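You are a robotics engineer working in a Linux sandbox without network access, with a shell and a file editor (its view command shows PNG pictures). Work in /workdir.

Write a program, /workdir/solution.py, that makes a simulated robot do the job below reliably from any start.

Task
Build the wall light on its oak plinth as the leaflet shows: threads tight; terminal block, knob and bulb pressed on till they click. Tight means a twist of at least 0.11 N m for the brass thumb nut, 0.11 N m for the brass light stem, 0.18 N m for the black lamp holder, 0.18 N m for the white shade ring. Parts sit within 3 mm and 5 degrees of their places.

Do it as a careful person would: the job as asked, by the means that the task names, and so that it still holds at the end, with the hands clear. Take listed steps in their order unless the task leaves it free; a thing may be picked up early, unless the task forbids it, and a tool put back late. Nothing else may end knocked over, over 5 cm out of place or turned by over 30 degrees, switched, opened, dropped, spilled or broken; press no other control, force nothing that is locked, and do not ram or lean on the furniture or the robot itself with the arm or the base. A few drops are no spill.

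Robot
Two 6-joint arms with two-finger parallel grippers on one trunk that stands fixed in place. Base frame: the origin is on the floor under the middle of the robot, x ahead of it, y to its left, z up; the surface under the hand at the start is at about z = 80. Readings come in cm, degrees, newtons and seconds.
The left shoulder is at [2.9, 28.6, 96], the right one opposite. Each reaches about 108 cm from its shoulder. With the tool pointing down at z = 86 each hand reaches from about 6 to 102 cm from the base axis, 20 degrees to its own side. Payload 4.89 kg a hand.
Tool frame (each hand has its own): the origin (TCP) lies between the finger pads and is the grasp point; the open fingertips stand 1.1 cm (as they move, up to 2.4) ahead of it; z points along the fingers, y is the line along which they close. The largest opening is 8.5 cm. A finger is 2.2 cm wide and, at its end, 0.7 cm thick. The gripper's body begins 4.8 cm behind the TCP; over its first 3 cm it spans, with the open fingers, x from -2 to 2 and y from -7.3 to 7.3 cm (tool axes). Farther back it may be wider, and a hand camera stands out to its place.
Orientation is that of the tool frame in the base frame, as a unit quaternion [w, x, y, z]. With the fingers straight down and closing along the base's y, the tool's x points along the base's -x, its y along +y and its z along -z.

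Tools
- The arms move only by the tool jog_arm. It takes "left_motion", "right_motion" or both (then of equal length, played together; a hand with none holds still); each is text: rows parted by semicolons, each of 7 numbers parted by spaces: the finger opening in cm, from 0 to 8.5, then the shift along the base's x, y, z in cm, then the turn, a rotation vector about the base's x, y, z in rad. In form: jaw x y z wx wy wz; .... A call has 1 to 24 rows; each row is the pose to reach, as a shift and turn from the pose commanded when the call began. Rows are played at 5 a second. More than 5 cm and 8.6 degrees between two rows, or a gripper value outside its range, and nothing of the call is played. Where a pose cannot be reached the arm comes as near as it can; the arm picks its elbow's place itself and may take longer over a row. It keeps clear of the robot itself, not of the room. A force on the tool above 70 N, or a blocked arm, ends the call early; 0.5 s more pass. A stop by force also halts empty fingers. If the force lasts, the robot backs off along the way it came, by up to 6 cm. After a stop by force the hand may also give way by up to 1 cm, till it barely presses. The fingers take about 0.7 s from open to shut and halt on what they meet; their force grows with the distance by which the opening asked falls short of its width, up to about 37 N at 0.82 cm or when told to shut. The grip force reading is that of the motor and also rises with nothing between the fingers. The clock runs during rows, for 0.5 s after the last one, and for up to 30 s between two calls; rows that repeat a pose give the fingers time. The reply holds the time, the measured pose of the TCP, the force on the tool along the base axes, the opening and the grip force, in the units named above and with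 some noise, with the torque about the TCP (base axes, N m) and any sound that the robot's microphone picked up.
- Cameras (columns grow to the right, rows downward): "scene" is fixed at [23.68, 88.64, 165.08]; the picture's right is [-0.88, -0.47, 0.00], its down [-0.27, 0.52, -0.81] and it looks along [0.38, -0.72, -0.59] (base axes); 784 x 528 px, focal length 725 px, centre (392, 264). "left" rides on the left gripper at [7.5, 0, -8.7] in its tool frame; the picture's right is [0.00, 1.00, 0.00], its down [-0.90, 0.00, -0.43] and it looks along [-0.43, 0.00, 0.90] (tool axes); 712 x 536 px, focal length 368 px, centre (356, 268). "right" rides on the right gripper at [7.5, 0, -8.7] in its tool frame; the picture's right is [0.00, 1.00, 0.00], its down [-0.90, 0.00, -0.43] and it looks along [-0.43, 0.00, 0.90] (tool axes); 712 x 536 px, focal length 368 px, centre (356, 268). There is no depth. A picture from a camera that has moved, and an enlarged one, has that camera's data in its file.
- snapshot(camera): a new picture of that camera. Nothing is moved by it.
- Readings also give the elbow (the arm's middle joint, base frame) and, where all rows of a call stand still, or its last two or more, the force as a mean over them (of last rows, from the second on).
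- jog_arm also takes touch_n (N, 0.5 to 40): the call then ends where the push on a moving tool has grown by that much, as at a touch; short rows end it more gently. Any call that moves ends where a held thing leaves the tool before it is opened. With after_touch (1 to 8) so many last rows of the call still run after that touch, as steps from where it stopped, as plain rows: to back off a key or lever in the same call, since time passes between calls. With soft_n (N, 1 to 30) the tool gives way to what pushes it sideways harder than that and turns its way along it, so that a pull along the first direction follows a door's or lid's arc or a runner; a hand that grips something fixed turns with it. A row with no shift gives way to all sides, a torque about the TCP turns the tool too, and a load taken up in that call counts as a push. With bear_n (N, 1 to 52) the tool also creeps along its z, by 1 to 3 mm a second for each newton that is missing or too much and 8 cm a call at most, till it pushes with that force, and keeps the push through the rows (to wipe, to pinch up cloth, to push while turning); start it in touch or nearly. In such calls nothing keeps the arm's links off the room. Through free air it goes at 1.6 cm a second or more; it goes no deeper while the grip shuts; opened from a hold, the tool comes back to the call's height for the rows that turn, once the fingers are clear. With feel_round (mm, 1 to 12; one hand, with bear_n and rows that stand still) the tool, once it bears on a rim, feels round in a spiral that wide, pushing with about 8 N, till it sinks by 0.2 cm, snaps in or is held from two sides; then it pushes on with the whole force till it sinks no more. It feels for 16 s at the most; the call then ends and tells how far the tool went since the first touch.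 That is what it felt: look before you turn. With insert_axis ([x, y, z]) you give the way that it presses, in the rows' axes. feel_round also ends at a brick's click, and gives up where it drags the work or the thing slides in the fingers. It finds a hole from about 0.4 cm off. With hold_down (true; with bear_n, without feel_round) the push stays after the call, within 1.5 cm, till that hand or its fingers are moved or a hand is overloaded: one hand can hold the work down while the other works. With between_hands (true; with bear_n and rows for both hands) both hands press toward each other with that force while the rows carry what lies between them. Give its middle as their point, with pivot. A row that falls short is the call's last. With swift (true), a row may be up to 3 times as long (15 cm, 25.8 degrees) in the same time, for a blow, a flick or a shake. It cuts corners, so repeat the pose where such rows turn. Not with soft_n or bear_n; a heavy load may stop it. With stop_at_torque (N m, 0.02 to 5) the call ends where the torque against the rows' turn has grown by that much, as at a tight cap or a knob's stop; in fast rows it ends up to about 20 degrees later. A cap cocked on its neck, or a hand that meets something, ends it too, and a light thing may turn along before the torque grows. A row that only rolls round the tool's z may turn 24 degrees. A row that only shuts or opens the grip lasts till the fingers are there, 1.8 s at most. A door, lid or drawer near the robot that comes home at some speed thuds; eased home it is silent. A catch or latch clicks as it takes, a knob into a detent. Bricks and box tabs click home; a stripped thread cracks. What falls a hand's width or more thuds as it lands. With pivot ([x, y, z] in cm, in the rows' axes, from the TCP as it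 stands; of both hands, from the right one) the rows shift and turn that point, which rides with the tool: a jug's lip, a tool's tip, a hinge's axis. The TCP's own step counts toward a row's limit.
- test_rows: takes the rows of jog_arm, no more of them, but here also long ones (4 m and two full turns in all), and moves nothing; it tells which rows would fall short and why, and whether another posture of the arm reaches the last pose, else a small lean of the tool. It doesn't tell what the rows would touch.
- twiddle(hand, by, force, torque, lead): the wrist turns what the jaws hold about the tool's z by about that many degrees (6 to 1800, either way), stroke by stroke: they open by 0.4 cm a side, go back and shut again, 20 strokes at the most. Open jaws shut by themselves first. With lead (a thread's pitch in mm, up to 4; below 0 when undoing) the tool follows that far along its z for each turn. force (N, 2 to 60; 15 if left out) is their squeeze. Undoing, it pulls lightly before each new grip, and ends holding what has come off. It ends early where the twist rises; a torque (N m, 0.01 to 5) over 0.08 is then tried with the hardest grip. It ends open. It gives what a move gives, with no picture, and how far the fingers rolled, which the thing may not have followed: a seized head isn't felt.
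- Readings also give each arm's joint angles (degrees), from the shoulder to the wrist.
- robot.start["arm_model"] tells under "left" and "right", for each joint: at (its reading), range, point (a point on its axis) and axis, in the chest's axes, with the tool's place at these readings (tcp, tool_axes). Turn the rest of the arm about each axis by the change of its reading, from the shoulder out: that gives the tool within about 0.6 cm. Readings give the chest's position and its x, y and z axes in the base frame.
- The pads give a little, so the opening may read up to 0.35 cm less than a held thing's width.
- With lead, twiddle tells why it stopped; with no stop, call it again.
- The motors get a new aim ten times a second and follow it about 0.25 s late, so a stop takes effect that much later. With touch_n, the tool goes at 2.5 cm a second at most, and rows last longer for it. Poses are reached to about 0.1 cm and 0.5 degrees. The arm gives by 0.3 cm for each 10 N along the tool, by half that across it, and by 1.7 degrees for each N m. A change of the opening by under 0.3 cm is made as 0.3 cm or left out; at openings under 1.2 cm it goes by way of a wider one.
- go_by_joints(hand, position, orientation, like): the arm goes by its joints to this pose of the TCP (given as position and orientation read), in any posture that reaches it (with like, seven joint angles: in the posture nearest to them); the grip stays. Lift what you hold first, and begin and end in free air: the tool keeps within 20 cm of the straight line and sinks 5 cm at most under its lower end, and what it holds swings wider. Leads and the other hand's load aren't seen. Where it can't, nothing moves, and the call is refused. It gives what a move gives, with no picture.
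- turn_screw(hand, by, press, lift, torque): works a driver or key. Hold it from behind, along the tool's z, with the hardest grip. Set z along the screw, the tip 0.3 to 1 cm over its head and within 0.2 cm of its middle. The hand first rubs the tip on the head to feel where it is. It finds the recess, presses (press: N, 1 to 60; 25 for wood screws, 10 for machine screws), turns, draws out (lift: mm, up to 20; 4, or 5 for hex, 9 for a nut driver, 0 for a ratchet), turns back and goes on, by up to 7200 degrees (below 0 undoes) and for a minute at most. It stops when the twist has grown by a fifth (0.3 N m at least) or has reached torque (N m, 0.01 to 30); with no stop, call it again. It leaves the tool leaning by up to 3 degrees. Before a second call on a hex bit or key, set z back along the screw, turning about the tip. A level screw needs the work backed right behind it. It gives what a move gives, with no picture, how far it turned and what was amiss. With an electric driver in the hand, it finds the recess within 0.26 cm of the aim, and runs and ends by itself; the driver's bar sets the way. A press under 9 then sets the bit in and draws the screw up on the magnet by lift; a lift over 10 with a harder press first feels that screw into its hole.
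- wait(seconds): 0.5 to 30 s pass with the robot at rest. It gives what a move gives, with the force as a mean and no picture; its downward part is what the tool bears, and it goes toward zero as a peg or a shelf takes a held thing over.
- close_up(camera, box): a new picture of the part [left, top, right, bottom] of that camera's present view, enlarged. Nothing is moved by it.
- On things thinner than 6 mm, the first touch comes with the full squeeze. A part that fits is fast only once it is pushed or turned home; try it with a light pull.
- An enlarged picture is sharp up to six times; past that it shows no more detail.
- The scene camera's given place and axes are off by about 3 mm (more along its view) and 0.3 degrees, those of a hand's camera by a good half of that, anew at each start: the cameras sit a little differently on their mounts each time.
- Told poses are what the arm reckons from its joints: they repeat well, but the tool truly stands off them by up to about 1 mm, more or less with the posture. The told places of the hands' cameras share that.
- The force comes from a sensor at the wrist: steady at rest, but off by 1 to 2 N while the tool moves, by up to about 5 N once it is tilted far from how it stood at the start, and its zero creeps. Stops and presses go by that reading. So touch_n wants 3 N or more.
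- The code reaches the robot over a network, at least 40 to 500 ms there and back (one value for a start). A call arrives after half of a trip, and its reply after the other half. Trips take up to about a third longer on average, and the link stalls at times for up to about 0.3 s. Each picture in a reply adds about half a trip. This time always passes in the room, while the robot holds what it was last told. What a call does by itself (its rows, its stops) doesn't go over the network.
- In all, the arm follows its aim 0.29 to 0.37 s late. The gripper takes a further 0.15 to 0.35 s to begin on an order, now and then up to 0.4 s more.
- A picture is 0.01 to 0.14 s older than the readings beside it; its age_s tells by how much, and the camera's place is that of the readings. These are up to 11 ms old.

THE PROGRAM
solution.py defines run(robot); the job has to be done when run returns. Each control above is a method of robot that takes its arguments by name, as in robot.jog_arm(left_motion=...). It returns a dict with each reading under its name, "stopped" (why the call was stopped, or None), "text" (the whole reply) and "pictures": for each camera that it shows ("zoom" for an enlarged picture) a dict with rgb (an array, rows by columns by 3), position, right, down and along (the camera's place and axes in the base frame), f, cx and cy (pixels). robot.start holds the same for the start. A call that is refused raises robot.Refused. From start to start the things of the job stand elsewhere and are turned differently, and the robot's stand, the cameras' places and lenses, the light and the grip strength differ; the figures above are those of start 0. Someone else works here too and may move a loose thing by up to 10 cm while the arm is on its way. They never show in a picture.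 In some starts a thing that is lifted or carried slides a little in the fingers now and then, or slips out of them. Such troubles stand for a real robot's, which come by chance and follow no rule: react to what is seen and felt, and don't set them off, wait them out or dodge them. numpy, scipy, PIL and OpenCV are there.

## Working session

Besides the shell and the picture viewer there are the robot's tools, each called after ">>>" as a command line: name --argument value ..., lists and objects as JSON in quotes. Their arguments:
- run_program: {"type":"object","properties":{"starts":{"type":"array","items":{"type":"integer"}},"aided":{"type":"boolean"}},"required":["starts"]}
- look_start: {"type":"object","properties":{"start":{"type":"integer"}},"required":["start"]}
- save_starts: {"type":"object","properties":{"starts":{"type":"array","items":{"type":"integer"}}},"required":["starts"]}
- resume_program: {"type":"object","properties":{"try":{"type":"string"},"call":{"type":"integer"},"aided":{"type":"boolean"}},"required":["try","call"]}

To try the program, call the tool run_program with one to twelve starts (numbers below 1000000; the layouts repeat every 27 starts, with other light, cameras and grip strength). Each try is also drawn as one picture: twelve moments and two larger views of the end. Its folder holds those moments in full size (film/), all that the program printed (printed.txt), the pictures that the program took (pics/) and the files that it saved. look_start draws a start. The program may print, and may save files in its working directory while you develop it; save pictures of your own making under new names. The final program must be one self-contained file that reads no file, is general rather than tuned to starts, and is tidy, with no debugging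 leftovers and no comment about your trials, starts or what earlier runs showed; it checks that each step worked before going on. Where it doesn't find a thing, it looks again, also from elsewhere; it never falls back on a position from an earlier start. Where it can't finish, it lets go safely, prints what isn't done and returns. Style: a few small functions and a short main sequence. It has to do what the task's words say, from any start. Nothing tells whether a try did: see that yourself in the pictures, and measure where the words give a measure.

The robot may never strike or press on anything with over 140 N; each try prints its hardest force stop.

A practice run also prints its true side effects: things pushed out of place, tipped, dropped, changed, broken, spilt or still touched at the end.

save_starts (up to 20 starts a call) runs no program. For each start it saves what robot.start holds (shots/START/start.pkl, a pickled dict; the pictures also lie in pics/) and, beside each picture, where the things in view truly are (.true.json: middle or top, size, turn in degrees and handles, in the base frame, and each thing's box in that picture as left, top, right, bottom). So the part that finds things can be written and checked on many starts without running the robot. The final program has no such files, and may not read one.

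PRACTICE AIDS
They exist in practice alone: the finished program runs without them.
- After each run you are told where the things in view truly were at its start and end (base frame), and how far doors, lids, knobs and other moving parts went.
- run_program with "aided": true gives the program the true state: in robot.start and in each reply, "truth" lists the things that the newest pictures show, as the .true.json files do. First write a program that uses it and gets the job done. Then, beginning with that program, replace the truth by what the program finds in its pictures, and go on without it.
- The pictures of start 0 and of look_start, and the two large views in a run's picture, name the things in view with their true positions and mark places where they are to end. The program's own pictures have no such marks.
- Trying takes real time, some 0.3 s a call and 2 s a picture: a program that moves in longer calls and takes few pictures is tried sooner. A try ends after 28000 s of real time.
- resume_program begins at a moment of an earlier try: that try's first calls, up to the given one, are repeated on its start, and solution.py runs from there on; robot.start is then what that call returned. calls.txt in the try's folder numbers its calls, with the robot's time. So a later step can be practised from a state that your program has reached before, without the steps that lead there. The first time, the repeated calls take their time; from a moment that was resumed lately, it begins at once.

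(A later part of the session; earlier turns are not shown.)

```bash
cd /workdir; cat dev/p4_hand.py dev/p8_fit.py
```

```text
from p3_vision import *
# ---------------------------------------------------------------- the hands

OPEN, ROLL = 8.5, 160
DOWN = np.diag([-1.0, 1.0, -1.0, 1.0])
MOUNT = pose((7.5, 0, -8.7), np.column_stack([Y, unit(np.array([-0.903, 0, -0.43])), unit(np.array([-0.43, 0, 0.903]))]))


def fingertip(gap):
    """How far the fingertips stand ahead of the TCP."""
    return np.interp(gap, [0, 2.5, 4, 5.5, 7, 8.5], [2.42, 2.4, 2.26, 2.0, 1.63, 1.1])


def pad_marks(gap):
    """The edges of the finger pads that a hand's own camera sees."""
    tip, ends = fingertip(gap), []
    for side in (-1, 1):
        face, inner, outer, rear, front = *(side * (gap / 2 + d) for d in (0, 0.115, 0.64)), tip - 3.75, tip - 0.37
        ends += [[(1.1, y, rear), (1.1, y, front)] for y in (inner, outer)]
        ends += [[(1.1, inner, z), (1.1, outer, z)] for z in (rear, front)]
        ends += [[(-1.1, face, rear + 0.6), (-1.1, face, front)], [(-0.7, face, tip), (0.7, face, tip)]]
    return Shape(Marks(np.add(ends, (0.07, 0, -0.02))))


@functools.lru_cache(None)
def finger_screen(gap):
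    """What the fingers and their links hide, a little enlarged."""
    tip = fingertip(gap)
    return Shape(Box((4.6, 8, 4), (0, 0, -8.7)), *[box for side in (-1, 1) for box in (
        Box((2.3, 0.9, 3.9), (0, side * (gap / 2 + 0.4), tip - 3.85)),
        Box((1.8, 1.5, 3.2), (0, side * (gap / 2 + 0.8), tip - 4.0)),
        Box((4.0, 4.5, 6.0), (0, side * (gap / 2 + 2.2), tip - 9.7)))])


@functools.lru_cache(None)
def gripper_balls(gap):
    """Balls (x, y, z, radius) that fill the gripper and its camera."""
    tip, face = fingertip(gap), gap / 2
    finger = [(x, face + y, tip, 0) for x in (-1.1, 0, 1.1) for y in (0, 0.75)]
    finger += [(x, face + 0.4, tip - back, 0.4) for x in (-0.75, 0, 0.75) for back in (0.4, 1.1, 1.8)]
    finger += [(x, face + 0.8, tip - 2.7, 0.8) for x in (-0.4, 0.4)]
    finger += [(0, face + 1.4, tip - 4.2, 1.4), (0, face + 1.3, tip - 6, 2), (0, 4.8, -7.5, 2.1)]
    body = [(0, 0, -9.5, 3.9), (0, 0, -13, 3.9), (0, 0, -17, 4.4), (0, 0, -21, 5.2), (7, 0, -10.5, 2.8), (4.5, 0, -11.5, 2)]
    return np.vstack([finger, np.multiply(finger, [1, -1, 1, 1]), body])


class Hand:
    """One arm: its readings, kinematics, moves and camera.

    While it has a part, held is that part's label and grasp tells how; clicked is the last part heard to click home.
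    """

    def __init__(self, robot, side):
        self.robot, self.side, self.sign = robot, side, 1 if side == "left" else -1
        self.shoulder, self.mount, self.whole = np.array([6, 42 * self.sign, 96]), MOUNT, robot.start["pictures"][side]
        self.rest = pose((38, 50 * self.sign, 114)) @ DOWN
        self.jaw, self.held, self.grasp, self.clicked = OPEN, None, None, None
        self.read(robot.start)

    def read(self, reply, aim=None):
        w, *xyz = reply[self.side + "_orientation"]
        self.pose = pose(reply[self.side + "_position"], Rotation.from_quat([*xyz, w]).as_matrix())
        self.gap, self.twist = reply[self.side + "_finger_gap"], reply[self.side + "_moment"][2]
        self.aim = aim if aim is not None and np.less(apart(self.pose, aim), (0.1, 0.5)).all() else self.pose

    def part(self):
        """The pose of the held part."""
        return self.pose @ inv(self.grasp.hold)

    def empty(self):
        """Whether the fingers have shut on nothing."""
        return self.gap < self.grasp.width / 3

    def joints(self, tool):
        """The wrist's middle, the far end of its link, the forearm's end, and the direction of the link."""
        wrist = carry(tool, -24.2 * Z)
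        x, y, _ = wrist - self.shoulder
        way = np.arctan2(y, x) + self.sign * np.arcsin(13.4 / max(np.hypot(x, y), 13.4))
        side = np.array([-np.sin(way), np.cos(way), 0])
        link = unit(np.cross(tool[:3, 2], side))
        return wrist, wrist - 10 * link, wrist - 10 * link + 13.4 * self.sign * side, link

    def slack(self, tool):
        """The reach that the arm has to spare at a tool pose."""
        return 81.7 - np.linalg.norm(self.joints(tool)[2] - self.shoulder)

    def roll(self, tool):
        link = self.joints(tool)[3]
        return np.degrees(np.arctan2(link @ tool[:3, 1], -link @ tool[:3, 0]))

    def fold(self, tool):
        """How far the tool is bent sideways toward the forearm."""
        _, link_end, forearm, _ = self.joints(tool)
        return 90 - angle(tool[:3, 2], forearm - link_end)

    def reaches(self, *tools):
        return all(self.slack(tool) > 0.4 and abs(self.roll(tool)) < ROLL + 6 and -80 < self.fold(tool) < 50 for tool in tools)

    def leaned(self, tool):
        """The pose, leaned outward just enough to come within reach."""
        axis = unit(np.cross(tool[:3, 3] - self.shoulder, Z))
        options = (turned(tool, tool[:3, 3], axis, lean) for lean in range(0, 40, 2))
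        return next((option for option in options if self.slack(option) > 0.4), tool)

    def effort(self, tool):
        """A mild preference for poses near the present one."""
        rolls = self.roll(self.aim), self.roll(tool)
        swing = angle(self.aim[:3, 2], tool[:3, 2])
        return (abs(rolls[1] - rolls[0]) + abs(rolls[1]) / 3 + swing) / 100 + apart(self.aim, tool)[0] / 50

    def balls(self, tool, gap):
        """The middles and radii of balls that fill the gripper and the end of the arm."""
        gripper, (wrist, link_end, forearm, _) = gripper_balls(round(gap, 1)), self.joints(tool)
        arm = [wrist, (wrist + link_end) / 2, link_end, (link_end + forearm) / 2, forearm, forearm + 10 * unit(self.shoulder - forearm)]
        return np.vstack([carry(tool, gripper[:, :3]), arm]), np.r_[gripper[:, 3], [6.0] * len(arm)]

    def line(self, start, goal, step=4.5):
        """Poses along the straight way, with the wrist rolling within its range."""
        rolls = self.roll(start), self.roll(goal)
        first, last = (p @ turn(Z, -roll) for p, roll in zip((start, goal), rolls))
        swing = Rotation.from_matrix(last[:3, :3] @ first[:3, :3].T).as_rotvec()
        shift, roll = goal[:3, 3] - start[:3, 3], rolls[1] - rolls[0]
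        spin = max(np.linalg.norm(np.degrees(swing) + roll * p[:3, 2]) for p in (start, goal))
        count = int(np.ceil(max(np.linalg.norm(shift) / step, spin / 8, 1)))
        return [pose(start[:3, 3] + t * shift, Rotation.from_rotvec(t * swing).as_matrix() @ first[:3, :3]) @ turn(Z, rolls[0] + t * roll)
                for t in np.arange(1, count + 1) / count]

    def motion(self, poses, jaw):
        """The poses as rows, with turns that run on past a half turn."""
        rows, last = [], np.zeros(3)
        for tool in poses:
            spin = Rotation.from_matrix(tool[:3, :3] @ self.aim[:3, :3].T).as_rotvec()
            last = spin - 2 * np.pi * unit(spin) * (np.linalg.norm(spin - last) > np.pi)
            rows.append(" ".join(f"{value:.4f}" for value in (jaw, *(tool[:3, 3] - self.aim[:3, 3]), *last)))
        return {self.side + "_motion": "; ".join(rows)}

    def can_play(self, poses, jaw):
        """Whether the arm gets through the poses in its present posture."""
        sample = poses[::-1 - len(poses) // 25][::-1]
        with contextlib.suppress(self.robot.Refused):
            return "fall short" not in self.robot.test_rows(**self.motion(sample, min(jaw, OPEN)))["text"]
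        return False

    def play(self, poses, jaw=None, **options):
        """Runs through the poses; tells whether it got to the end without a stop."""
        self.jaw = self.jaw if jaw is None else min(jaw, OPEN)
        for first in range(0, len(poses), 24):
            batch = poses[first:first + 24]
            try:
                reply = self.robot.jog_arm(**self.motion(batch, self.jaw), **options)
            except self.robot.Refused as refusal:
                raise Mishap(f"a move was refused ({refusal})") from refusal
            self.read(reply, None if reply["stopped"] else batch[-1])
            if "snap" in reply["text"]:
                self.clicked = self.held
            if self.held and self.empty():
                raise Mishap("it slipped out of the fingers")
            if reply["stopped"]:
                return False
        return True

    def move(self, goal, jaw=None, step=4.5, settle=2, **options):
        return self.play(self.line(self.aim, goal, step) + [goal] * settle, jaw, **options)

    def grip(self, jaw):
        self.play([self.aim], jaw)

    def view(self, picture, tool=None):
        tool = self.pose if tool is None else tool
        centre = picture["cx"] - 0.5, picture["cy"] - 0.5
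        return View(picture["rgb"], tool @ self.mount, picture["f"], centre, [(finger_screen(round(self.gap, 1)), tool)])

    def snapshot(self):
        return self.view(self.robot.snapshot(camera=self.side)["pictures"][self.side])

    def close_up(self, points):
        """An enlarged picture that shows the points."""
        size = np.array(self.whole["rgb"].shape[1::-1])
        pixels = np.clip(self.view(self.whole).project(points)[0], 0, size)
        half = size / 2 * np.clip((np.ptp(pixels, axis=0) / size).max(), 1 / 6, 1)
        middle = np.clip((pixels.min(0) + pixels.max(0)) / 2, half, size - half)
        box = np.round([*(middle - half), *(middle + half)]).astype(int).tolist()
        return self.view(self.robot.close_up(camera=self.side, box=box)["pictures"]["zoom"])

    def calibrate(self):
        """Finds the camera's place on its mount from where it sees the finger pads."""
        marks = pad_marks(self.gap)
        view = self.close_up(carry(self.pose, corners(marks, 0.6)))
        view.screens = []
        match = fit([view], marks, self.pose, freedom(0.3, 0), 0.6, 0.06)
        if match.score > 0.35:
            self.mount = inv(match.pose) @ self.pose @ self.mount
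from p7_handle import *
# ---------------------------------------------------------------- fitting parts to the lamp


def height_over(bench, hand):
    return hand.part()[2, 3] - bench.place(hand.held)[2, 3]


def aim_at_place(bench, hand):
    """Looks at the part's place and at the part in the fingers; returns the tool pose that joins them."""
    label, obstacles = hand.held, bench.obstacles()
    base = PARTS[kind(label)].base
    shape, screens = SHAPES[base], bench.things(base, "board", "plinth")

    def seated(spin):
        return bench.place(label) @ spin @ hand.grasp.hold

    def hidden(tool):
        view = hand.view(hand.whole, tool).behind(screens + [(SHAPES[kind(label)], tool @ inv(hand.grasp.hold))])
        points = view.edges(shape, bench.place(base))[0]
        return 1 - view.shows(points[points[:, 2] > points[:, 2].max() - 4]).mean()

    spin = min(seat_turns(bench, hand, label, hand.grasp), default=None,
               key=lambda spin: hand.effort(seated(spin)) + crowding(obstacles, hand, seated(spin), hand.gap + 1) - min(hand.slack(seated(spin)), 3) / 3)
    if spin is None:
        raise Mishap("its place is out of reach as it is held")
    hover = shifted(seated(spin), hover_height(label) * Z)
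    asides = [hand.leaned(shifted(hover @ pose((-x, y, 0)), 2 * Z)) for x in (4.5, 8) for y in (0, -5, 5, -10, 10)]
    travel(bench, hand, min(asides, key=lambda tool: 10 * hidden(tool) + apart(tool, hover)[0] / 4 + crowding(obstacles, hand, tool, hand.gap, True)))
    first = hand.close_up(carry(bench.place(base), corners(shape, 0.5))).behind(screens + [(SHAPES[kind(label)], hand.part())])
    travel(bench, hand, hover)
    second = look_at_held(hand)
    check_hold(hand, second)
    views = [first, second.behind(screens + [(SHAPES[kind(label)], hand.part())])]
    match = fit(views, shape, bench.place(base), freedom((0.3, 0.3, 0.07), (0, 0, 1 * (base in KEYED))), 0.6, 0.08)
    if match.score < 0.25:
        bench.lost = True
        raise Mishap("its place is not where it was")
    bench.set_lamp(match.pose @ inv(pose(PLACES[base])))
    return seated(spin)


def bear_down(hand, force, **options):
    """Pushes down with a force; tells whether the tool sank."""
    before = hand.pose[2, 3]
    hand.play([hand.aim] * 5, bear_n=force, insert_axis=[0, 0, -1], **options)
    return hand.pose[2, 3] < before - 0.06


def lower(bench, hand, goal):
    """Lets the part down by touch, and feels round for its place if it comes to rest too high."""
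    part, hover = PARTS[kind(hand.held)], hover_height(hand.held)
    hand.aim = hand.pose
    hand.move(shifted(goal, hover * Z))
    heights = np.r_[np.arange(hover, part.entry + 0.3, -0.5), np.arange(part.entry + 0.2, part.rest - 0.5, -0.2)]
    hand.play([shifted(goal, height * Z) for height in heights], touch_n=3)
    for _ in range(4):
        if not bear_down(hand, 4) or height_over(bench, hand) < part.rest + 0.1:
            break
    if not bench.on_place(hand.held, hand.part()):
        bear_down(hand, 8, feel_round=3)


def press(hand):
    """Pushes the part home; tells whether it clicked."""
    for force in (20, 24, 28, 32):
        if hand.clicked != hand.held:
            bear_down(hand, force)
    return hand.clicked == hand.held


def seat(bench, hand):
    """Puts the held part on its place, and clicks it home if it is of that kind."""
    for _ in range(3):
        if not bench.on_place(hand.held, hand.part()):
            lower(bench, hand, aim_at_place(bench, hand))
        if bench.on_place(hand.held, hand.part()) and (not PARTS[kind(hand.held)].clicks or press(hand)):
            return
        hand.move(shifted(hand.aim, (hover_height(hand.held) - height_over(bench, hand)) * Z), step=1)
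    raise Mishap("it does not go on its place")


def wind(hand, degrees, pitch, **options):
    """Turns the tool clockwise about the part's axis, sinking by the pitch for each turn."""
    square = angle(hand.aim[:3, 2], -Z) < 2
    steps = np.ones(int(abs(degrees) / (23 if square else 8)) + 3)
    steps[[0, -1]], steps[[1, -2]] = 0.35, 0.7
    axis, about = hand.aim[:3, 2] if square else -Z, hand.part()[:3, 3]
    return hand.play([shifted(turned(hand.aim, about, axis, a), -pitch * a / 360 * Z) for a in np.cumsum(steps) / steps.sum() * degrees], **options)


def stroke_range(hand, frame, grasp):
    """The first tool pose of the longest clockwise stroke about a part's axis, and the stroke's length."""
    zero = hand.roll(frame @ grasp.hold)
    tools = [frame @ turn(Z, zero - roll) @ grasp.hold for roll in range(-ROLL, ROLL + 1, 5)]
    stroke = max((list(run) for free, run in itertools.groupby(tools, lambda tool: hand.slack(tool) > 0.3) if free), key=len)
    return stroke[0], 5 * (len(stroke) - 1)


def regrip(bench, hand):
    """Opens, goes back round the part and shuts again; returns the stroke now open and the twist read while free."""
    label, name = hand.held, kind(hand.held)
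    grasp = next(grasps(name, hand.grasp.incline))
    start, stroke = stroke_range(hand, shifted(bench.place(label), PARTS[name].pitch * Z), grasp)
    hand.held = None
    hand.grip(grasp.width + 0.8)
    wind(hand, hand.roll(start) - hand.roll(hand.aim), 0)
    hand.move(start)
    hand.held, hand.grasp, idle = label, grasp, hand.twist
    hand.grip(0)
    return stroke, idle


def tighten(bench, hand):
    """Creeps on while reading the twist; tells whether it rose well past what is asked."""
    need, twists = PARTS[kind(hand.held)].torque, []
    stroke, idle = regrip(bench, hand)
    for _ in range(min(stroke // 5, 24)):
        wind(hand, 5, 0)
        twists.append(hand.twist - idle)
        if twists[-1] > 1.75 * need or sum(twist > 1.15 * need for twist in twists) > 6:
            return True
        if len(twists) > 8 and max(twists[-3:]) < 0.05:
            break
    return False


def screw(bench, hand):
    """Runs the part down its thread, stroke by stroke, and tightens it."""
    part, done = PARTS[kind(hand.held)], 0
    start, stroke = stroke_range(hand, bench.place(hand.held), hand.grasp)
    stroke -= hand.roll(hand.aim) - hand.roll(start)
    while done < 360 * (part.rest / part.pitch + 4):
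        if stroke > 10 and not wind(hand, stroke, part.pitch, stop_at_torque=0.75 * part.torque) and tighten(bench, hand):
            return
        done += max(stroke, 10)
        stroke = regrip(bench, hand)[0]
    raise Mishap("it does not come tight")


def verify(bench, hand, label):
    """Checks by sight that the part sits at its place, with a second look from elsewhere if in doubt."""
    shape, place = SHAPES[kind(label)], bench.place(label)

    def sits(frame):
        return apart(frame, place)[0] < 0.45 and abs(frame[2, 3] - place[2, 3]) < 0.3 and angle(frame[:3, 2], Z) < 5

    view = hand.close_up(carry(place, corners(shape, 0.6))).behind(bench.things(label, "board", "plinth", "bracket", "shaft", "holder", "stem"))
    match = fit([view], shape, place, freedom((0.07, 0.07, 0.3), (2, 2, 2 * (label in KEYED))), 0.5)
    if match.score < 0.25 or not sits(match.pose):
        examine(bench, hand, label)
        if not sits(bench.loose[label]):
            raise Mishap("it does not sit right")


# ---------------------------------------------------------------- the job


def install(bench, label):
    hand = fetch(bench, label)
    seat(bench, hand)
    if PARTS[kind(label)].pitch:
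        screw(bench, hand)
    let_go(bench, hand)
    verify(bench, hand, label)
    del bench.loose[label]
    bench.built.append(label)
    bench.grips = []


def free_hands(bench):
    """Leaves both hands empty after a mishap."""
    for hand in bench.hands:
        if hand.held and not hand.empty() and not bench.on_place(hand.held, hand.part()):
            try:
                set_down(bench, hand)
            except Mishap:
                if hand.held and not hand.empty():
                    hand.move(shifted(hand.aim, (TABLE - hand.aim[2, 3]) * Z), step=0.5, settle=0, touch_n=3)
        if hand.held:
            let_go(bench, hand)


def complete(bench, label):
    """Does one step, starting it afresh after each mishap; tells whether it is done."""
    for _ in range(10):
        try:
            free_hands(bench)
            install(bench, label)
            return True
        except Mishap as mishap:
            print(f"{label}: {mishap}")
    return False


def run(robot):
    bench = Bench(robot)
    for hand in bench.hands:
        hand.calibrate()
    done = all(complete(bench, label) for label in STEPS)
    with contextlib.suppress(Mishap):
        free_hands(bench)
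        take_turn(bench, None)
    print("The wall light is built." if done else "Not done: " + ", ".join(label for label in STEPS if label not in bench.built))
```

```bash
cd /workdir; cat dev/p6_bench.py
```

```text
from p5_find import *
# ---------------------------------------------------------------- the bench, and moving over it

HIT = 1000


class Bench:
    """What is known of the work: the lamp's frame, the parts built and loose, and points on everything else.

    It also keeps the places where a part was sought in vain, the tool poses in which a grip was tried,
    and whether the lamp is lost, so that it has to be looked for.
    """

    def __init__(self, robot):
        self.hands = [Hand(robot, "left"), Hand(robot, "right")]
        self.lamp, self.built, self.loose, self.clutter = None, [], {}, np.zeros((0, 3))
        self.misses, self.grips, self.lost = [], [], True

    def set_lamp(self, frame):
        self.lamp = shifted(frame, (TABLE + PLINTH_TOP - frame[2, 3]) * Z)

    def place(self, label):
        return self.lamp @ pose(PLACES[label])

    def middle(self, label):
        return carry(self.loose.get(label, pose()), SHAPES[kind(label)].middle)

    def over_lamp(self, label):
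        x, y, height = carry(inv(self.lamp), self.middle(label)) - SHAPES["plinth"].middle
        return np.hypot(x, y) < 14 and height > 1.5

    def miss(self, label, why):
        """Notes that the part could not be had where it seemed to be."""
        self.misses.append((kind(label), self.middle(label)))
        return Mishap(why)

    def missed(self, label, place=None):
        """How often the part was sought in vain, at a place or anywhere."""
        return sum(name == kind(label) and (place is None or np.linalg.norm((at - place)[:2]) < 2.5) for name, at in self.misses)

    def twin_at(self, label, place):
        """Whether a like part is built in at a place, and could be taken for this one."""
        return any(kind(other) == kind(label) and np.linalg.norm((self.place(other)[:3, 3] - place)[:2]) < 1.2 for other in self.built)

    def on_place(self, label, frame):
        """Whether a part at this pose has gone on its place, if not yet all the way."""
        part, (x, y, height) = PARTS[kind(label)], (inv(self.place(label)) @ frame)[:3, 3]
        return np.hypot(x, y) < 0.8 and -1 < height < part.rest + 0.4 * (part.entry - part.rest)

    def caught(self, label, frame):
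        """Whether a thread or a catch may hold a part at this pose, so that it must not be lifted."""
        return (PARTS[kind(label)].pitch or PARTS[kind(label)].clicks) and self.on_place(label, frame)

    def things(self, *but):
        fixed = [] if self.lamp is None else ["board", "stands", "plinth", "bracket", "shaft", *self.built]
        frames = {label: self.place(label) for label in fixed} | self.loose
        return [(SHAPES[kind(label)], frame) for label, frame in frames.items() if label not in but]

    def obstacles(self, *but):
        return cKDTree(np.vstack([self.clutter] + [carry(frame, shape.skin) for shape, frame in self.things(*but)]), balanced_tree=False)


def crowding(obstacles, hand, tool, gap, loaded=False, fingers=1.5):
    """How hemmed in the hand is at a pose: 0 in the open, over HIT where it would hit something."""
    middles, radii = hand.balls(tool, gap)
    if loaded:
        skin = SHAPES[kind(hand.held)].skin
        skin = carry(tool @ inv(hand.grasp.hold), skin[::len(skin) // 100])
        middles, radii = np.vstack([middles, skin]), np.r_[radii, np.full(len(skin), 0.2)]
    clear = obstacles.query(middles, eps=0.03, distance_upper_bound=9)[0] - radii
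    free, near_miss = np.minimum(clear, middles[:, 2] - radii - TABLE), clear[radii > 2.5].min() < 0.9
    tight = np.maximum(1 - free / np.where(radii < 1, fingers, 2.5), 0)
    return 3 * tight.max() ** 2 + (tight ** 2).sum() / 10 + 15 * near_miss + HIT * (free.min() < 0.02)


def travel(bench, hand, goal, jaw=None):
    """Takes the hand to the goal by a way that is clear, for the fingers as they are and as they will be, and not needlessly high."""
    obstacles, gaps = bench.obstacles(), {round(hand.gap, 1), round(jaw or hand.gap, 1)}

    def cost(*points):
        way = [tool for a, b in zip(points, points[1:]) for tool in hand.line(a, b, 2)]
        return sum(0.2 + max(crowding(obstacles, hand, tool, gap, hand.held) for gap in gaps) + max(0, TABLE + 9 - tool[2, 3]) / 20 for tool in way[:-1])

    def way_up(tool, height):
        starts = [tool], [tool, shifted(tool, -12 * X)], [tool, hand.leaned(tool @ pose(-12 * Z))]
        ways = [[*start, hand.leaned(shifted(start[-1], max(height - start[-1][2, 3], 0) * Z))] for start in starts]
        return ways[0] if cost(*ways[0]) < 20 else min(ways, key=lambda way: cost(*way))

    ways = [[hand.aim, goal]]
    for rise in 0, 2, 5, 9, 14, 20, 28:
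        height = max(hand.aim[2, 3], goal[2, 3]) + rise
        out, back = way_up(hand.aim, height), way_up(goal, height)[::-1]
        ways += [out + back] + [out + [pose((55, 20 * hand.sign, height)) @ DOWN] + back] * (rise in (9, 20))
    for best, way in sorted(((cost(*way), way) for way in ways), key=lambda option: option[0]):
        poses = [tool for a, b in zip(way, way[1:]) if not np.allclose(a, b) for tool in hand.line(a, b) + [b]] + [goal]
        if hand.can_play(poses, jaw or hand.jaw):
            if hand.play(poses, jaw, **(dict(touch_n=5) if best > HIT else {})):
                return
            raise Mishap("the arm was stopped on its way")
    raise Mishap("the arm has no way there")


def take_turn(bench, hand):
    """Sends the other hand to its rest."""
    for other in bench.hands:
        if other is not hand and apart(other.pose, other.rest)[0] > 3:
            travel(bench, other, other.rest, OPEN)


# ---------------------------------------------------------------- looking

STATIONS = (62, 34, 0, -28), (54, 22, 140, 25), (78, 12, 140, 25), (78, 42, 140, 25)  # the camera's x and y, the tool's yaw and tilt
TILTS = dict(rose=[0, 15, 30], shade=[0, 15, 30], block=[0, 17, 34, 90, 180], bulb=[0, 55, 67, 80])


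def note_part(bench, label, views, least):
    """Notes the likeliest place of a loose part in wide views; tells whether one was at least that likely."""
    name, best = kind(label), least
    others = [carry(frame, shape.skin) for shape, frame in bench.things(label, "board", "stands" * (name == "bulb"))]
    hollows = [bench.middle(other) + 0.6 * np.array([X, -X, Y, -Y, Z]) for other in bench.loose if other != label]
    taken, found = cKDTree(np.vstack(others + hollows)[:, :2]), None
    for place, clarity in spots(views, name):
        clarity *= 0.4 ** bench.missed(label, place) / (1 + (np.linalg.norm(place - bench.lamp[:3, 3]) / 50) ** 8)
        if 0.6 * clarity > best and taken.query(place[:2])[0] > 0.4 and place[0] < bench.lamp[0, 3] + 15:
            match = rough_match(views, name, place)
            if clarity * match.score > best and carry(match.pose, SHAPES[name].skin)[:, 2].min() < TABLE + 2:
                best, found = clarity * match.score, match.pose
    if found is not None:
        bench.loose[label] = found
    return found is not None


def note_lamp(bench, views):
    """Notes where the plinth stands; one that was seen before is still near there, with its dimmer on the same side."""
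    places, middle = [place for place, _ in spots(views, "plinth")[:3]], SHAPES["plinth"].middle
    if bench.lamp is not None:
        places = [place for place in [*places, carry(bench.lamp, middle)] if np.linalg.norm(place - bench.lamp[:3, 3]) < 15]
    match = max((rough_match(views, "plinth", place) for place in places), key=merit, default=None)
    if match is not None and match.score > 0.2:
        reverse = bench.lamp is not None and angle(match.pose[:3, 0], bench.lamp[:3, 0]) > 90
        bench.set_lamp(turned(match.pose, carry(match.pose, middle), Z, 180 * reverse))
    if bench.lamp is None:
        raise Mishap("the plinth is not in sight")
    bench.lost = False


def note_scene(bench, views):
    """Notes the lamp, the loose parts and the clutter from pairs of wide views."""
    if bench.lost:
        note_lamp(bench, views)
    bench.loose = {}
    for name, label in itertools.product(PATCHES, STEPS):
        if kind(label) == name and label not in bench.built:
            note_part(bench, label, views, 0.01 if label == STEPS[len(bench.built)] else 0.05)
    known = np.vstack([carry(frame, shape.skin) for shape, frame in bench.things("board")])
    points = np.vstack([raised_points(*pair, known) for pair in zip(views[::2], views[1::2])])
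    off_board = (abs(carry(inv(bench.lamp), points) - SHAPES["board"].middle)[:, :2] > [32, 15]).any(1)
    unseen = np.mgrid[18:19, -70:70:2, -3:32:2].reshape(3, -1).T + bench.lamp[:3, 3]
    bench.clutter = np.vstack([solid_points(points[off_board]), unseen])


def survey(bench, label):
    """Photographs the whole bench from above with both hands, from other places after a miss; tells whether the part is seen."""
    views, other = [], len(bench.misses) % 3
    for hand in bench.hands:
        take_turn(bench, hand)
        for (x, y, yaw, tilt), side in itertools.product(STATIONS, (-3, 3)):
            camera = pose((x - 2 * other, (y + 4 * other) * hand.sign, TABLE + 48)) @ turn(Z, yaw * hand.sign) @ turn(Y, tilt) @ DOWN
            travel(bench, hand, camera @ pose((-7.5, side, 8.7)), OPEN)
            views.append(hand.snapshot())
    note_scene(bench, views)
    return label in bench.loose


def nearest_hand(bench, point):
    return max(bench.hands, key=lambda hand: hand.slack(pose(point) @ DOWN))


def viewpoints(bench, hand, label, middle, radius):
    """Two tool poses, a sideways step apart, from which a ball of this radius is well seen."""
    obstacles, screens, options = bench.obstacles(label), bench.things(label, "board", "bracket", "shaft"), []
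    marks = middle + 0.6 * radius * np.array([X, -X, Y, -Y, 0 * Z])
    turn_round = 130 * bench.missed(label)
    for yaw, tilt, extra in itertools.product(range(0, 360, 30), (0, 20, 45), (0, 5)):
        distance = radius + 3.5 + extra
        tool = pose(middle) @ turn(Z, yaw) @ turn(Y, tilt) @ DOWN @ pose((0.4 * distance - 4, 0, -distance))
        pair = [hand.leaned(tool @ pose((0, side, 0))) for side in (-2.7, 2.7)]
        if hand.reaches(*pair):
            wish = 1 - np.cos(np.radians(yaw - turn_round))
            options.append((hand.effort(tool) / 2 + wish + tilt / 20 + extra / 4, pair))
    best, choice = 100, None
    for cost, pair in sorted(options, key=lambda option: option[0]):
        if cost < best:
            cost += sum(crowding(obstacles, hand, tool, OPEN) + 8 * (1 - hand.view(hand.whole, tool).behind(screens).shows(marks).mean()) for tool in pair)
            best, choice = min((best, choice), (cost, pair), key=lambda option: option[0])
    if choice is None:
        raise Mishap("there is no room to look at it")
    return choice


def look(bench, hand, label, middles, radius):
    """For each of some balls of this radius, two enlarged pictures taken a sideways step apart."""
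    middle, rows = np.mean(middles, 0), []
    take_turn(bench, hand)
    for tool in viewpoints(bench, hand, label, middle, max(radius, np.linalg.norm(middles - middle, axis=1).max())):
        travel(bench, hand, tool, OPEN)
        outline = (radius + 1.3) * np.array([X, -X, Y, -Y]) @ (hand.pose @ hand.mount)[:3, :3].T
        rows.append([hand.close_up(at + outline).behind(bench.things(label, "board")) for at in middles])
    return list(zip(*rows))


def recognise(bench, views, label, middle, span):
    """The part's best match around the middle, and the share of it that is in sight; a like part that is built in counts for none."""
    name = kind(label)
    match = identify(views, name, middle, span, TILTS.get(name, range(0, 181, 15)), greed=1 if name == "bulb" else 0.4)
    in_sight = max(view.shows(view.edges(SHAPES[name], match.pose)[0]).mean() for view in views)
    return match, 0 if bench.twin_at(label, match.pose[:3, 3]) else in_sight


def examine(bench, hand, label, last=False):
    """Measures a loose part's pose from close by, and once more if it lay off the middle of the pictures."""
    name, middle = kind(label), bench.middle(label)
    views, = look(bench, hand, label, [middle], SHAPES[name].radius)
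    match, in_sight = recognise(bench, views, label, middle, 1.5 if name == "stem" else 1.1)
    if match.score < (0.5 if name == "nut" else 0.4) or in_sight < 0.5:
        raise bench.miss(label, "it is not where it was seen")
    bench.loose[label] = settle(views, name, match)
    if np.linalg.norm(bench.middle(label) - middle) > 1.5 and not last:
        examine(bench, hand, label, last=True)


def resting_places(bench, label, step):
    """Places for a part's middle: on its own place, and all over the lamp at this spacing."""
    shape, skin = SHAPES[kind(label)], bench.obstacles(label).data
    places = carry(bench.lamp, np.mgrid[-11:7.5:step, -6:7.5:step, :1].reshape(3, -1).T)
    for place in places:
        tops = [skin[np.linalg.norm((skin - place - off)[:, :2], axis=1) < 0.5, 2].max() for off in (X, -X, Y, -Y, 0 * Z)]
        place[2] = np.median(tops) + min(shape.middle[2], shape.high[0])
    return np.vstack([places, carry(bench.place(label), shape.middle + 0.5 * Z)])


def search_lamp(bench, label):
    """Searches the lamp, patch by patch, for a part that has dropped on it; tells whether it is seen."""
    radius, best, found = SHAPES[kind(label)].radius, 0.4 + 0.12 * 0.6 ** bench.missed(label), None
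    span = 1.6 + radius / 3
    places = resting_places(bench, label, 1.6 * span)
    pairs = look(bench, nearest_hand(bench, bench.lamp[:3, 3]), label, places, radius + span - 1)
    for place in places:
        match, in_sight = recognise(bench, pairs.pop(0), label, place, span)
        worth = match.score * in_sight * 0.93 ** bench.missed(label, match.pose[:3, 3])
        if worth > best:
            best, found = worth, match.pose
    if found is not None:
        bench.loose[label] = found
    return found is not None


def search_nearby(bench, label):
    """Searches the bench round the part's last place; tells whether it is seen."""
    middle = np.r_[bench.middle(label)[:2], TABLE + 2]
    views, = look(bench, nearest_hand(bench, middle), label, [middle], 21)
    return note_part(bench, label, views, 0.06)


def may_have_stayed(bench, label):
    """Whether the part last rested on something, and has not been missed there; on the lamp, not too often."""
    skin = carry(bench.loose[label], SHAPES[kind(label)].skin)
    gap = min(bench.obstacles(label).query(skin)[0].min(), skin[:, 2].min() - TABLE)
    return gap < 1 and bench.missed(label, bench.middle(label)) < (4 if bench.over_lamp(label) else 1)
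```

```bash
cd /workdir; cat dev/p7_handle.py dev/p1_geometry.py
```

```text
from p6_bench import *
# ---------------------------------------------------------------- gripping and setting down

# hold: the tool's pose in the part's frame; incline: the tool's tilt against the part's axis, positive with the camera up.
Grasp = namedtuple("Grasp", "hold width incline shallow")
SQUARE, SIDEWAYS = (0, -10, 10, -20, 20), (-25, 30, 45, 62, 70, 80, 90, 100, 115, 135, -45, -72, -90, -115, -135)
ENDWISE = "stem", "nut", "knob"


def grasps(name, incline):
    """The grasps of a part at one incline, from all round its axis."""
    part = PARTS[name]
    places = [(part.tips + 1.1 * np.sin(np.radians(abs(incline))), 0)]
    if incline in SIDEWAYS:
        places = itertools.product(part.sides, (part.depth, part.depth - 0.3))
    for (height, depth), spin in itertools.product(places, range(0, 360, 90 if name == "block" else 15)):
        width = 3.0 if name == "block" and spin % 180 else part.width
        tips = turn(Z, spin) @ pose(height * Z)
        if name == "shade":
            tips = tips @ pose(7 * Y) @ turn(X, -RIM_FLARE) @ turn(Z, 180 * (spin % 30 > 0))
        if name in ENDWISE and abs(incline) == 90 and height == part.sides[1]:
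            tips, width = turn(Z, spin) @ pose(SHAPES[name].middle) @ turn(X, 90), SHAPES[name].high[2]
        yield Grasp(tips @ turn(Y, incline) @ DOWN @ pose((depth - fingertip(width)) * Z), width, incline, incline in SIDEWAYS and depth < part.depth)


def way_back(name, grasp):
    """The step along the tool that takes the fingertips clear of the part."""
    skin = carry(inv(grasp.hold), SHAPES[name].skin)
    return pose((skin[:, 2].min() - fingertip(grasp.width) - 1.5) * Z)


def hover_height(label):
    base = PARTS[kind(label)].base
    return PLACES[base][2] + SHAPES[base].high[2] + 1 - PLACES[label][2]


def seat_turns(bench, hand, label, grasp):
    """The turns about its axis in which the hand can bring a part down on its place."""
    place = bench.place(label)
    return [turn(Z, spin) for spin in range(0, 360, 180 if kind(label) in KEYED else 15)
            if hand.reaches(*[shifted(place, up * Z) @ turn(Z, spin) @ grasp.hold for up in (0, hover_height(label))])]


def fitters(bench, label):
    """The hands, each with an incline, that can fit a part: square on if any can, else leaning."""
    name = kind(label)
    able = [[(hand, incline) for hand in bench.hands if seat_turns(bench, hand, label, next(grasps(name, incline)))]
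            for incline in ((0, -10, -25) if name == "bulb" else (0, -10))]
    return sum(able, []) if name == "bulb" else able[0] or able[1]


def free_places(bench, hand, obstacles):
    """The three most open places on the bare table in front of the board."""
    places = [bench.lamp[:3, 3] * [1, 0.5, 0] + [x, y, TABLE] for x in (-23, -29) for y in range(-24, 25, 6)]
    return sorted(places, key=lambda place: abs(place[1] - hand.aim[1, 3] / 4) / 20 - min(obstacles.query(place)[0], 9))[:3]


def landing(bench, hand, name, grasp, obstacles):
    """The tool pose that stands a part up on a free place, or failing that lays it there with its top toward the robot."""
    up, shape, back = unit(grasp.hold[:3, 2] * [-1, -1, 0]), SHAPES[name], way_back(name, grasp)
    lying = pose(axes=[-Z, np.cross(Z, up), up]) @ pose(-shape.middle)
    for attitude, spins in [(pose(), range(0, 360, 30))] + [(lying, range(-45, 46, 15))] * (grasp.incline in SIDEWAYS):
        attitude = shifted(attitude, -carry(attitude, shape.skin)[:, 2].min() * Z)
        tools = [pose(place) @ turn(Z, spin) @ attitude @ grasp.hold for place in free_places(bench, hand, obstacles) for spin in spins]
        options = [(hand.effort(tool) + sum(crowding(obstacles, hand, at, grasp.width + 1.6, fingers=0.5) for at in (tool, tool @ back)), tool)
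                   for tool in tools if hand.reaches(tool)]
        cost, tool = min(options, key=lambda option: option[0], default=(HIT, None))
        if cost < 13:
            return tool
    return None


def best_grasp(bench, label):
    """The best way to take a loose part: the hand, the grasp, the opening, and whether it serves to fit the part."""
    name, frame, obstacles, fitting = kind(label), bench.loose[label], bench.obstacles(label), fitters(bench, label)
    options, best, choice = [], 60, None
    for incline in SQUARE + SIDEWAYS:
        for grasp, hand in itertools.product(grasps(name, incline), bench.hands):
            tool = frame @ grasp.hold
            if tool[2, 2] < -0.2 and hand.reaches(tool):
                direct = (hand, incline) in fitting and grasp.width == PARTS[name].width
                cost = hand.effort(tool) + angle(tool[:3, 2], -Z) / 30 + min(abs(incline), 70) / 15 + 7 * (not direct)
                again = sum(abs(tool[:3, 1] @ other[:3, 1]) > 0.9 and apart(tool, other)[0] < 3 for other in bench.grips)
                options.append((cost + 2 * grasp.shallow + 6 * again, hand, grasp, direct))
    for cost, hand, grasp, direct in sorted(options, key=lambda option: option[0]):
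        tool, back = frame @ grasp.hold, way_back(name, grasp)
        if cost < best and hand.reaches(tool @ back) and crowding(obstacles, hand, tool, grasp.width) < HIT:
            cost, opening = min((cost + 1 / margin + crowding(obstacles, hand, tool, grasp.width + margin, fingers=0.8)
                                 + crowding(obstacles, hand, tool @ back, grasp.width + margin) / 2, grasp.width + margin) for margin in (1.6, 0.8))
            if cost < best and not direct:
                down = landing(bench, hand, name, grasp, obstacles)
                cost += 100 if down is None else angle((down @ inv(grasp.hold))[:3, 2], Z) / 9
            if cost < best:
                best, choice = cost, (hand, grasp, opening, direct)
    if choice is None:
        raise bench.miss(label, "there is no room to grip it")
    return choice


def picker(bench, label):
    """The hand that will likely fetch a part: one that reaches it, and if possible can fit it."""
    fitting, above = [hand for hand, _ in fitters(bench, label)], pose(bench.loose[label][:3, 3] + 6 * Z) @ DOWN
    return min(bench.hands, key=lambda hand: 3 * max(0, 1 - hand.slack(above)) - hand.slack(above) / 50 + 8 * (hand not in fitting))


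def locate(bench, label):
    """Seeks a loose part ever more widely, till a close look confirms it."""
    if bench.lost:
        survey(bench, label)
    searches = [survey, search_lamp]
    if label in bench.loose:
        searches = [may_have_stayed, search_nearby, *(reversed(searches) if bench.over_lamp(label) else searches)]
    for search in searches:
        with contextlib.suppress(Mishap):
            if search(bench, label):
                return examine(bench, picker(bench, label), label)
    raise bench.miss(label, "it is not in sight")


def pick(bench, label):
    """Takes up a loose part; returns the hand, and whether the part can be fitted as it is held."""
    hand, grasp, opening, direct = best_grasp(bench, label)
    tool, back = bench.loose[label] @ grasp.hold, way_back(kind(label), grasp)
    take_turn(bench, hand)
    travel(bench, hand, tool @ back, opening)
    bench.grips.append(tool)
    if hand.move(tool, step=0.5, settle=1, touch_n=6):
        hand.grasp = grasp
        hand.grip(0)
        if abs(hand.gap + 0.1 - grasp.width) < 0.3 and not hand.empty():
            hand.held = label
            if bench.caught(label, bench.loose.pop(label)):
                return hand, True
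            hand.move(hand.leaned(shifted(tool @ back, (1 + tool[2, 2]) * Z)), step=1.5)
            return hand, direct
        hand.grip(opening)
    hand.move(tool @ back, step=2)
    raise bench.miss(label, "the fingers did not find it")


def check_hold(hand, view):
    """Corrects the grasp from a picture of the part between the fingers."""
    name, shape = kind(hand.held), SHAPES[kind(hand.held)]
    lever = carry(hand.part(), shape.middle) - carry(hand.pose, 1.5 * Z)
    steady, slid = (fit([view], shape, hand.part(), freedom(shift, swing, hand.pose[:3, :3], lever), reach, 0.06)
                    for shift, swing, reach in (((0.08, 0.02, 0.06), (0.3, 1, 0.7), 0.25), ((0.5, 0.04, 0.5), (5 if name == "shade" else 1, 12, 3), 0.8)))
    match = slid if slid.score > 1.15 * steady.score else steady
    if match.score < 0.25:
        raise Mishap("it sits askew in the fingers")
    hand.grasp = hand.grasp._replace(hold=inv(match.pose) @ hand.pose)


def look_at_held(hand):
    return hand.close_up(carry(hand.part(), corners(SHAPES[kind(hand.held)], 0.8)))


def let_go(bench, hand):
    """Opens the fingers and draws them straight back."""
    label, hand.held = hand.held, None
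    bench.loose[label] = hand.part()
    hand.grip(hand.grasp.width + 1)
    hand.move(hand.leaned(hand.aim @ way_back(kind(label), hand.grasp)), step=1.5)


def set_down(bench, hand):
    """Puts the held part on the bare table."""
    tool = landing(bench, hand, kind(hand.held), hand.grasp, bench.obstacles())
    if tool is None:
        raise Mishap("there is no room to set it down")
    frame = tool @ inv(hand.grasp.hold)
    travel(bench, hand, shifted(tool, 2 * Z))
    with contextlib.suppress(Mishap):
        check_hold(hand, look_at_held(hand))
    hand.move(shifted(frame @ hand.grasp.hold, 0.8 * Z), step=0.5, touch_n=4)
    hand.move(shifted(frame @ hand.grasp.hold, -0.8 * Z), step=0.15, settle=0, touch_n=3)
    let_go(bench, hand)


def fetch(bench, label):
    """Gets a part into a hand that can fit it, standing it up or handing it over on the table if need be."""
    for _ in range(5):
        locate(bench, label)
        hand, direct = pick(bench, label)
        if direct:
            return hand
        set_down(bench, hand)
    raise Mishap("it does not stay standing")
"""Builds the wall light on its oak plinth.

Lengths are in cm and angles in degrees. A pose is a 4 x 4 matrix; a part's own frame has
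its origin in the middle of its foot and z along its axis.
"""
import contextlib
import functools
import itertools
from collections import namedtuple

import cv2
import numpy as np
from scipy import ndimage
from scipy.linalg import block_diag
from scipy.spatial import cKDTree
from scipy.spatial.transform import Rotation

TABLE = 80.0


class Mishap(Exception):
    """Something went wrong that a new attempt may mend."""


# ---------------------------------------------------------------- poses

X, Y, Z = np.eye(3)


def unit(v):
    return v / np.maximum(np.linalg.norm(v, axis=-1, keepdims=True), 1e-9)


def pose(place=(0, 0, 0), axes=np.eye(3)):
    out = np.eye(4)
    out[:3, :3], out[:3, 3] = axes, place
    return out


def turn(axis, degrees):
    return pose(axes=Rotation.from_rotvec(np.multiply(axis, np.radians(degrees))).as_matrix())


def inv(frame):
    return np.linalg.inv(frame)


def carry(frame, points):
    return np.asarray(points, float) @ frame[:3, :3].T + frame[:3, 3]


def shifted(frame, by):
    return pose(by) @ frame


def turned(frame, about, axis, degrees):
    return pose(about) @ turn(axis, degrees) @ shifted(frame, -about)


def angle(a, b):
    return np.degrees(np.arccos(np.clip(unit(a) @ unit(b), -1, 1)))


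def heading(v):
    return np.degrees(np.arctan2(v[1], v[0]))


def apart(a, b):
    """The distance and the angle between two poses."""
    miss = inv(a) @ b
    return np.linalg.norm(miss[:3, 3]), np.degrees(np.arccos(np.clip(np.trace(miss) / 2 - 1, -1, 1)))
```

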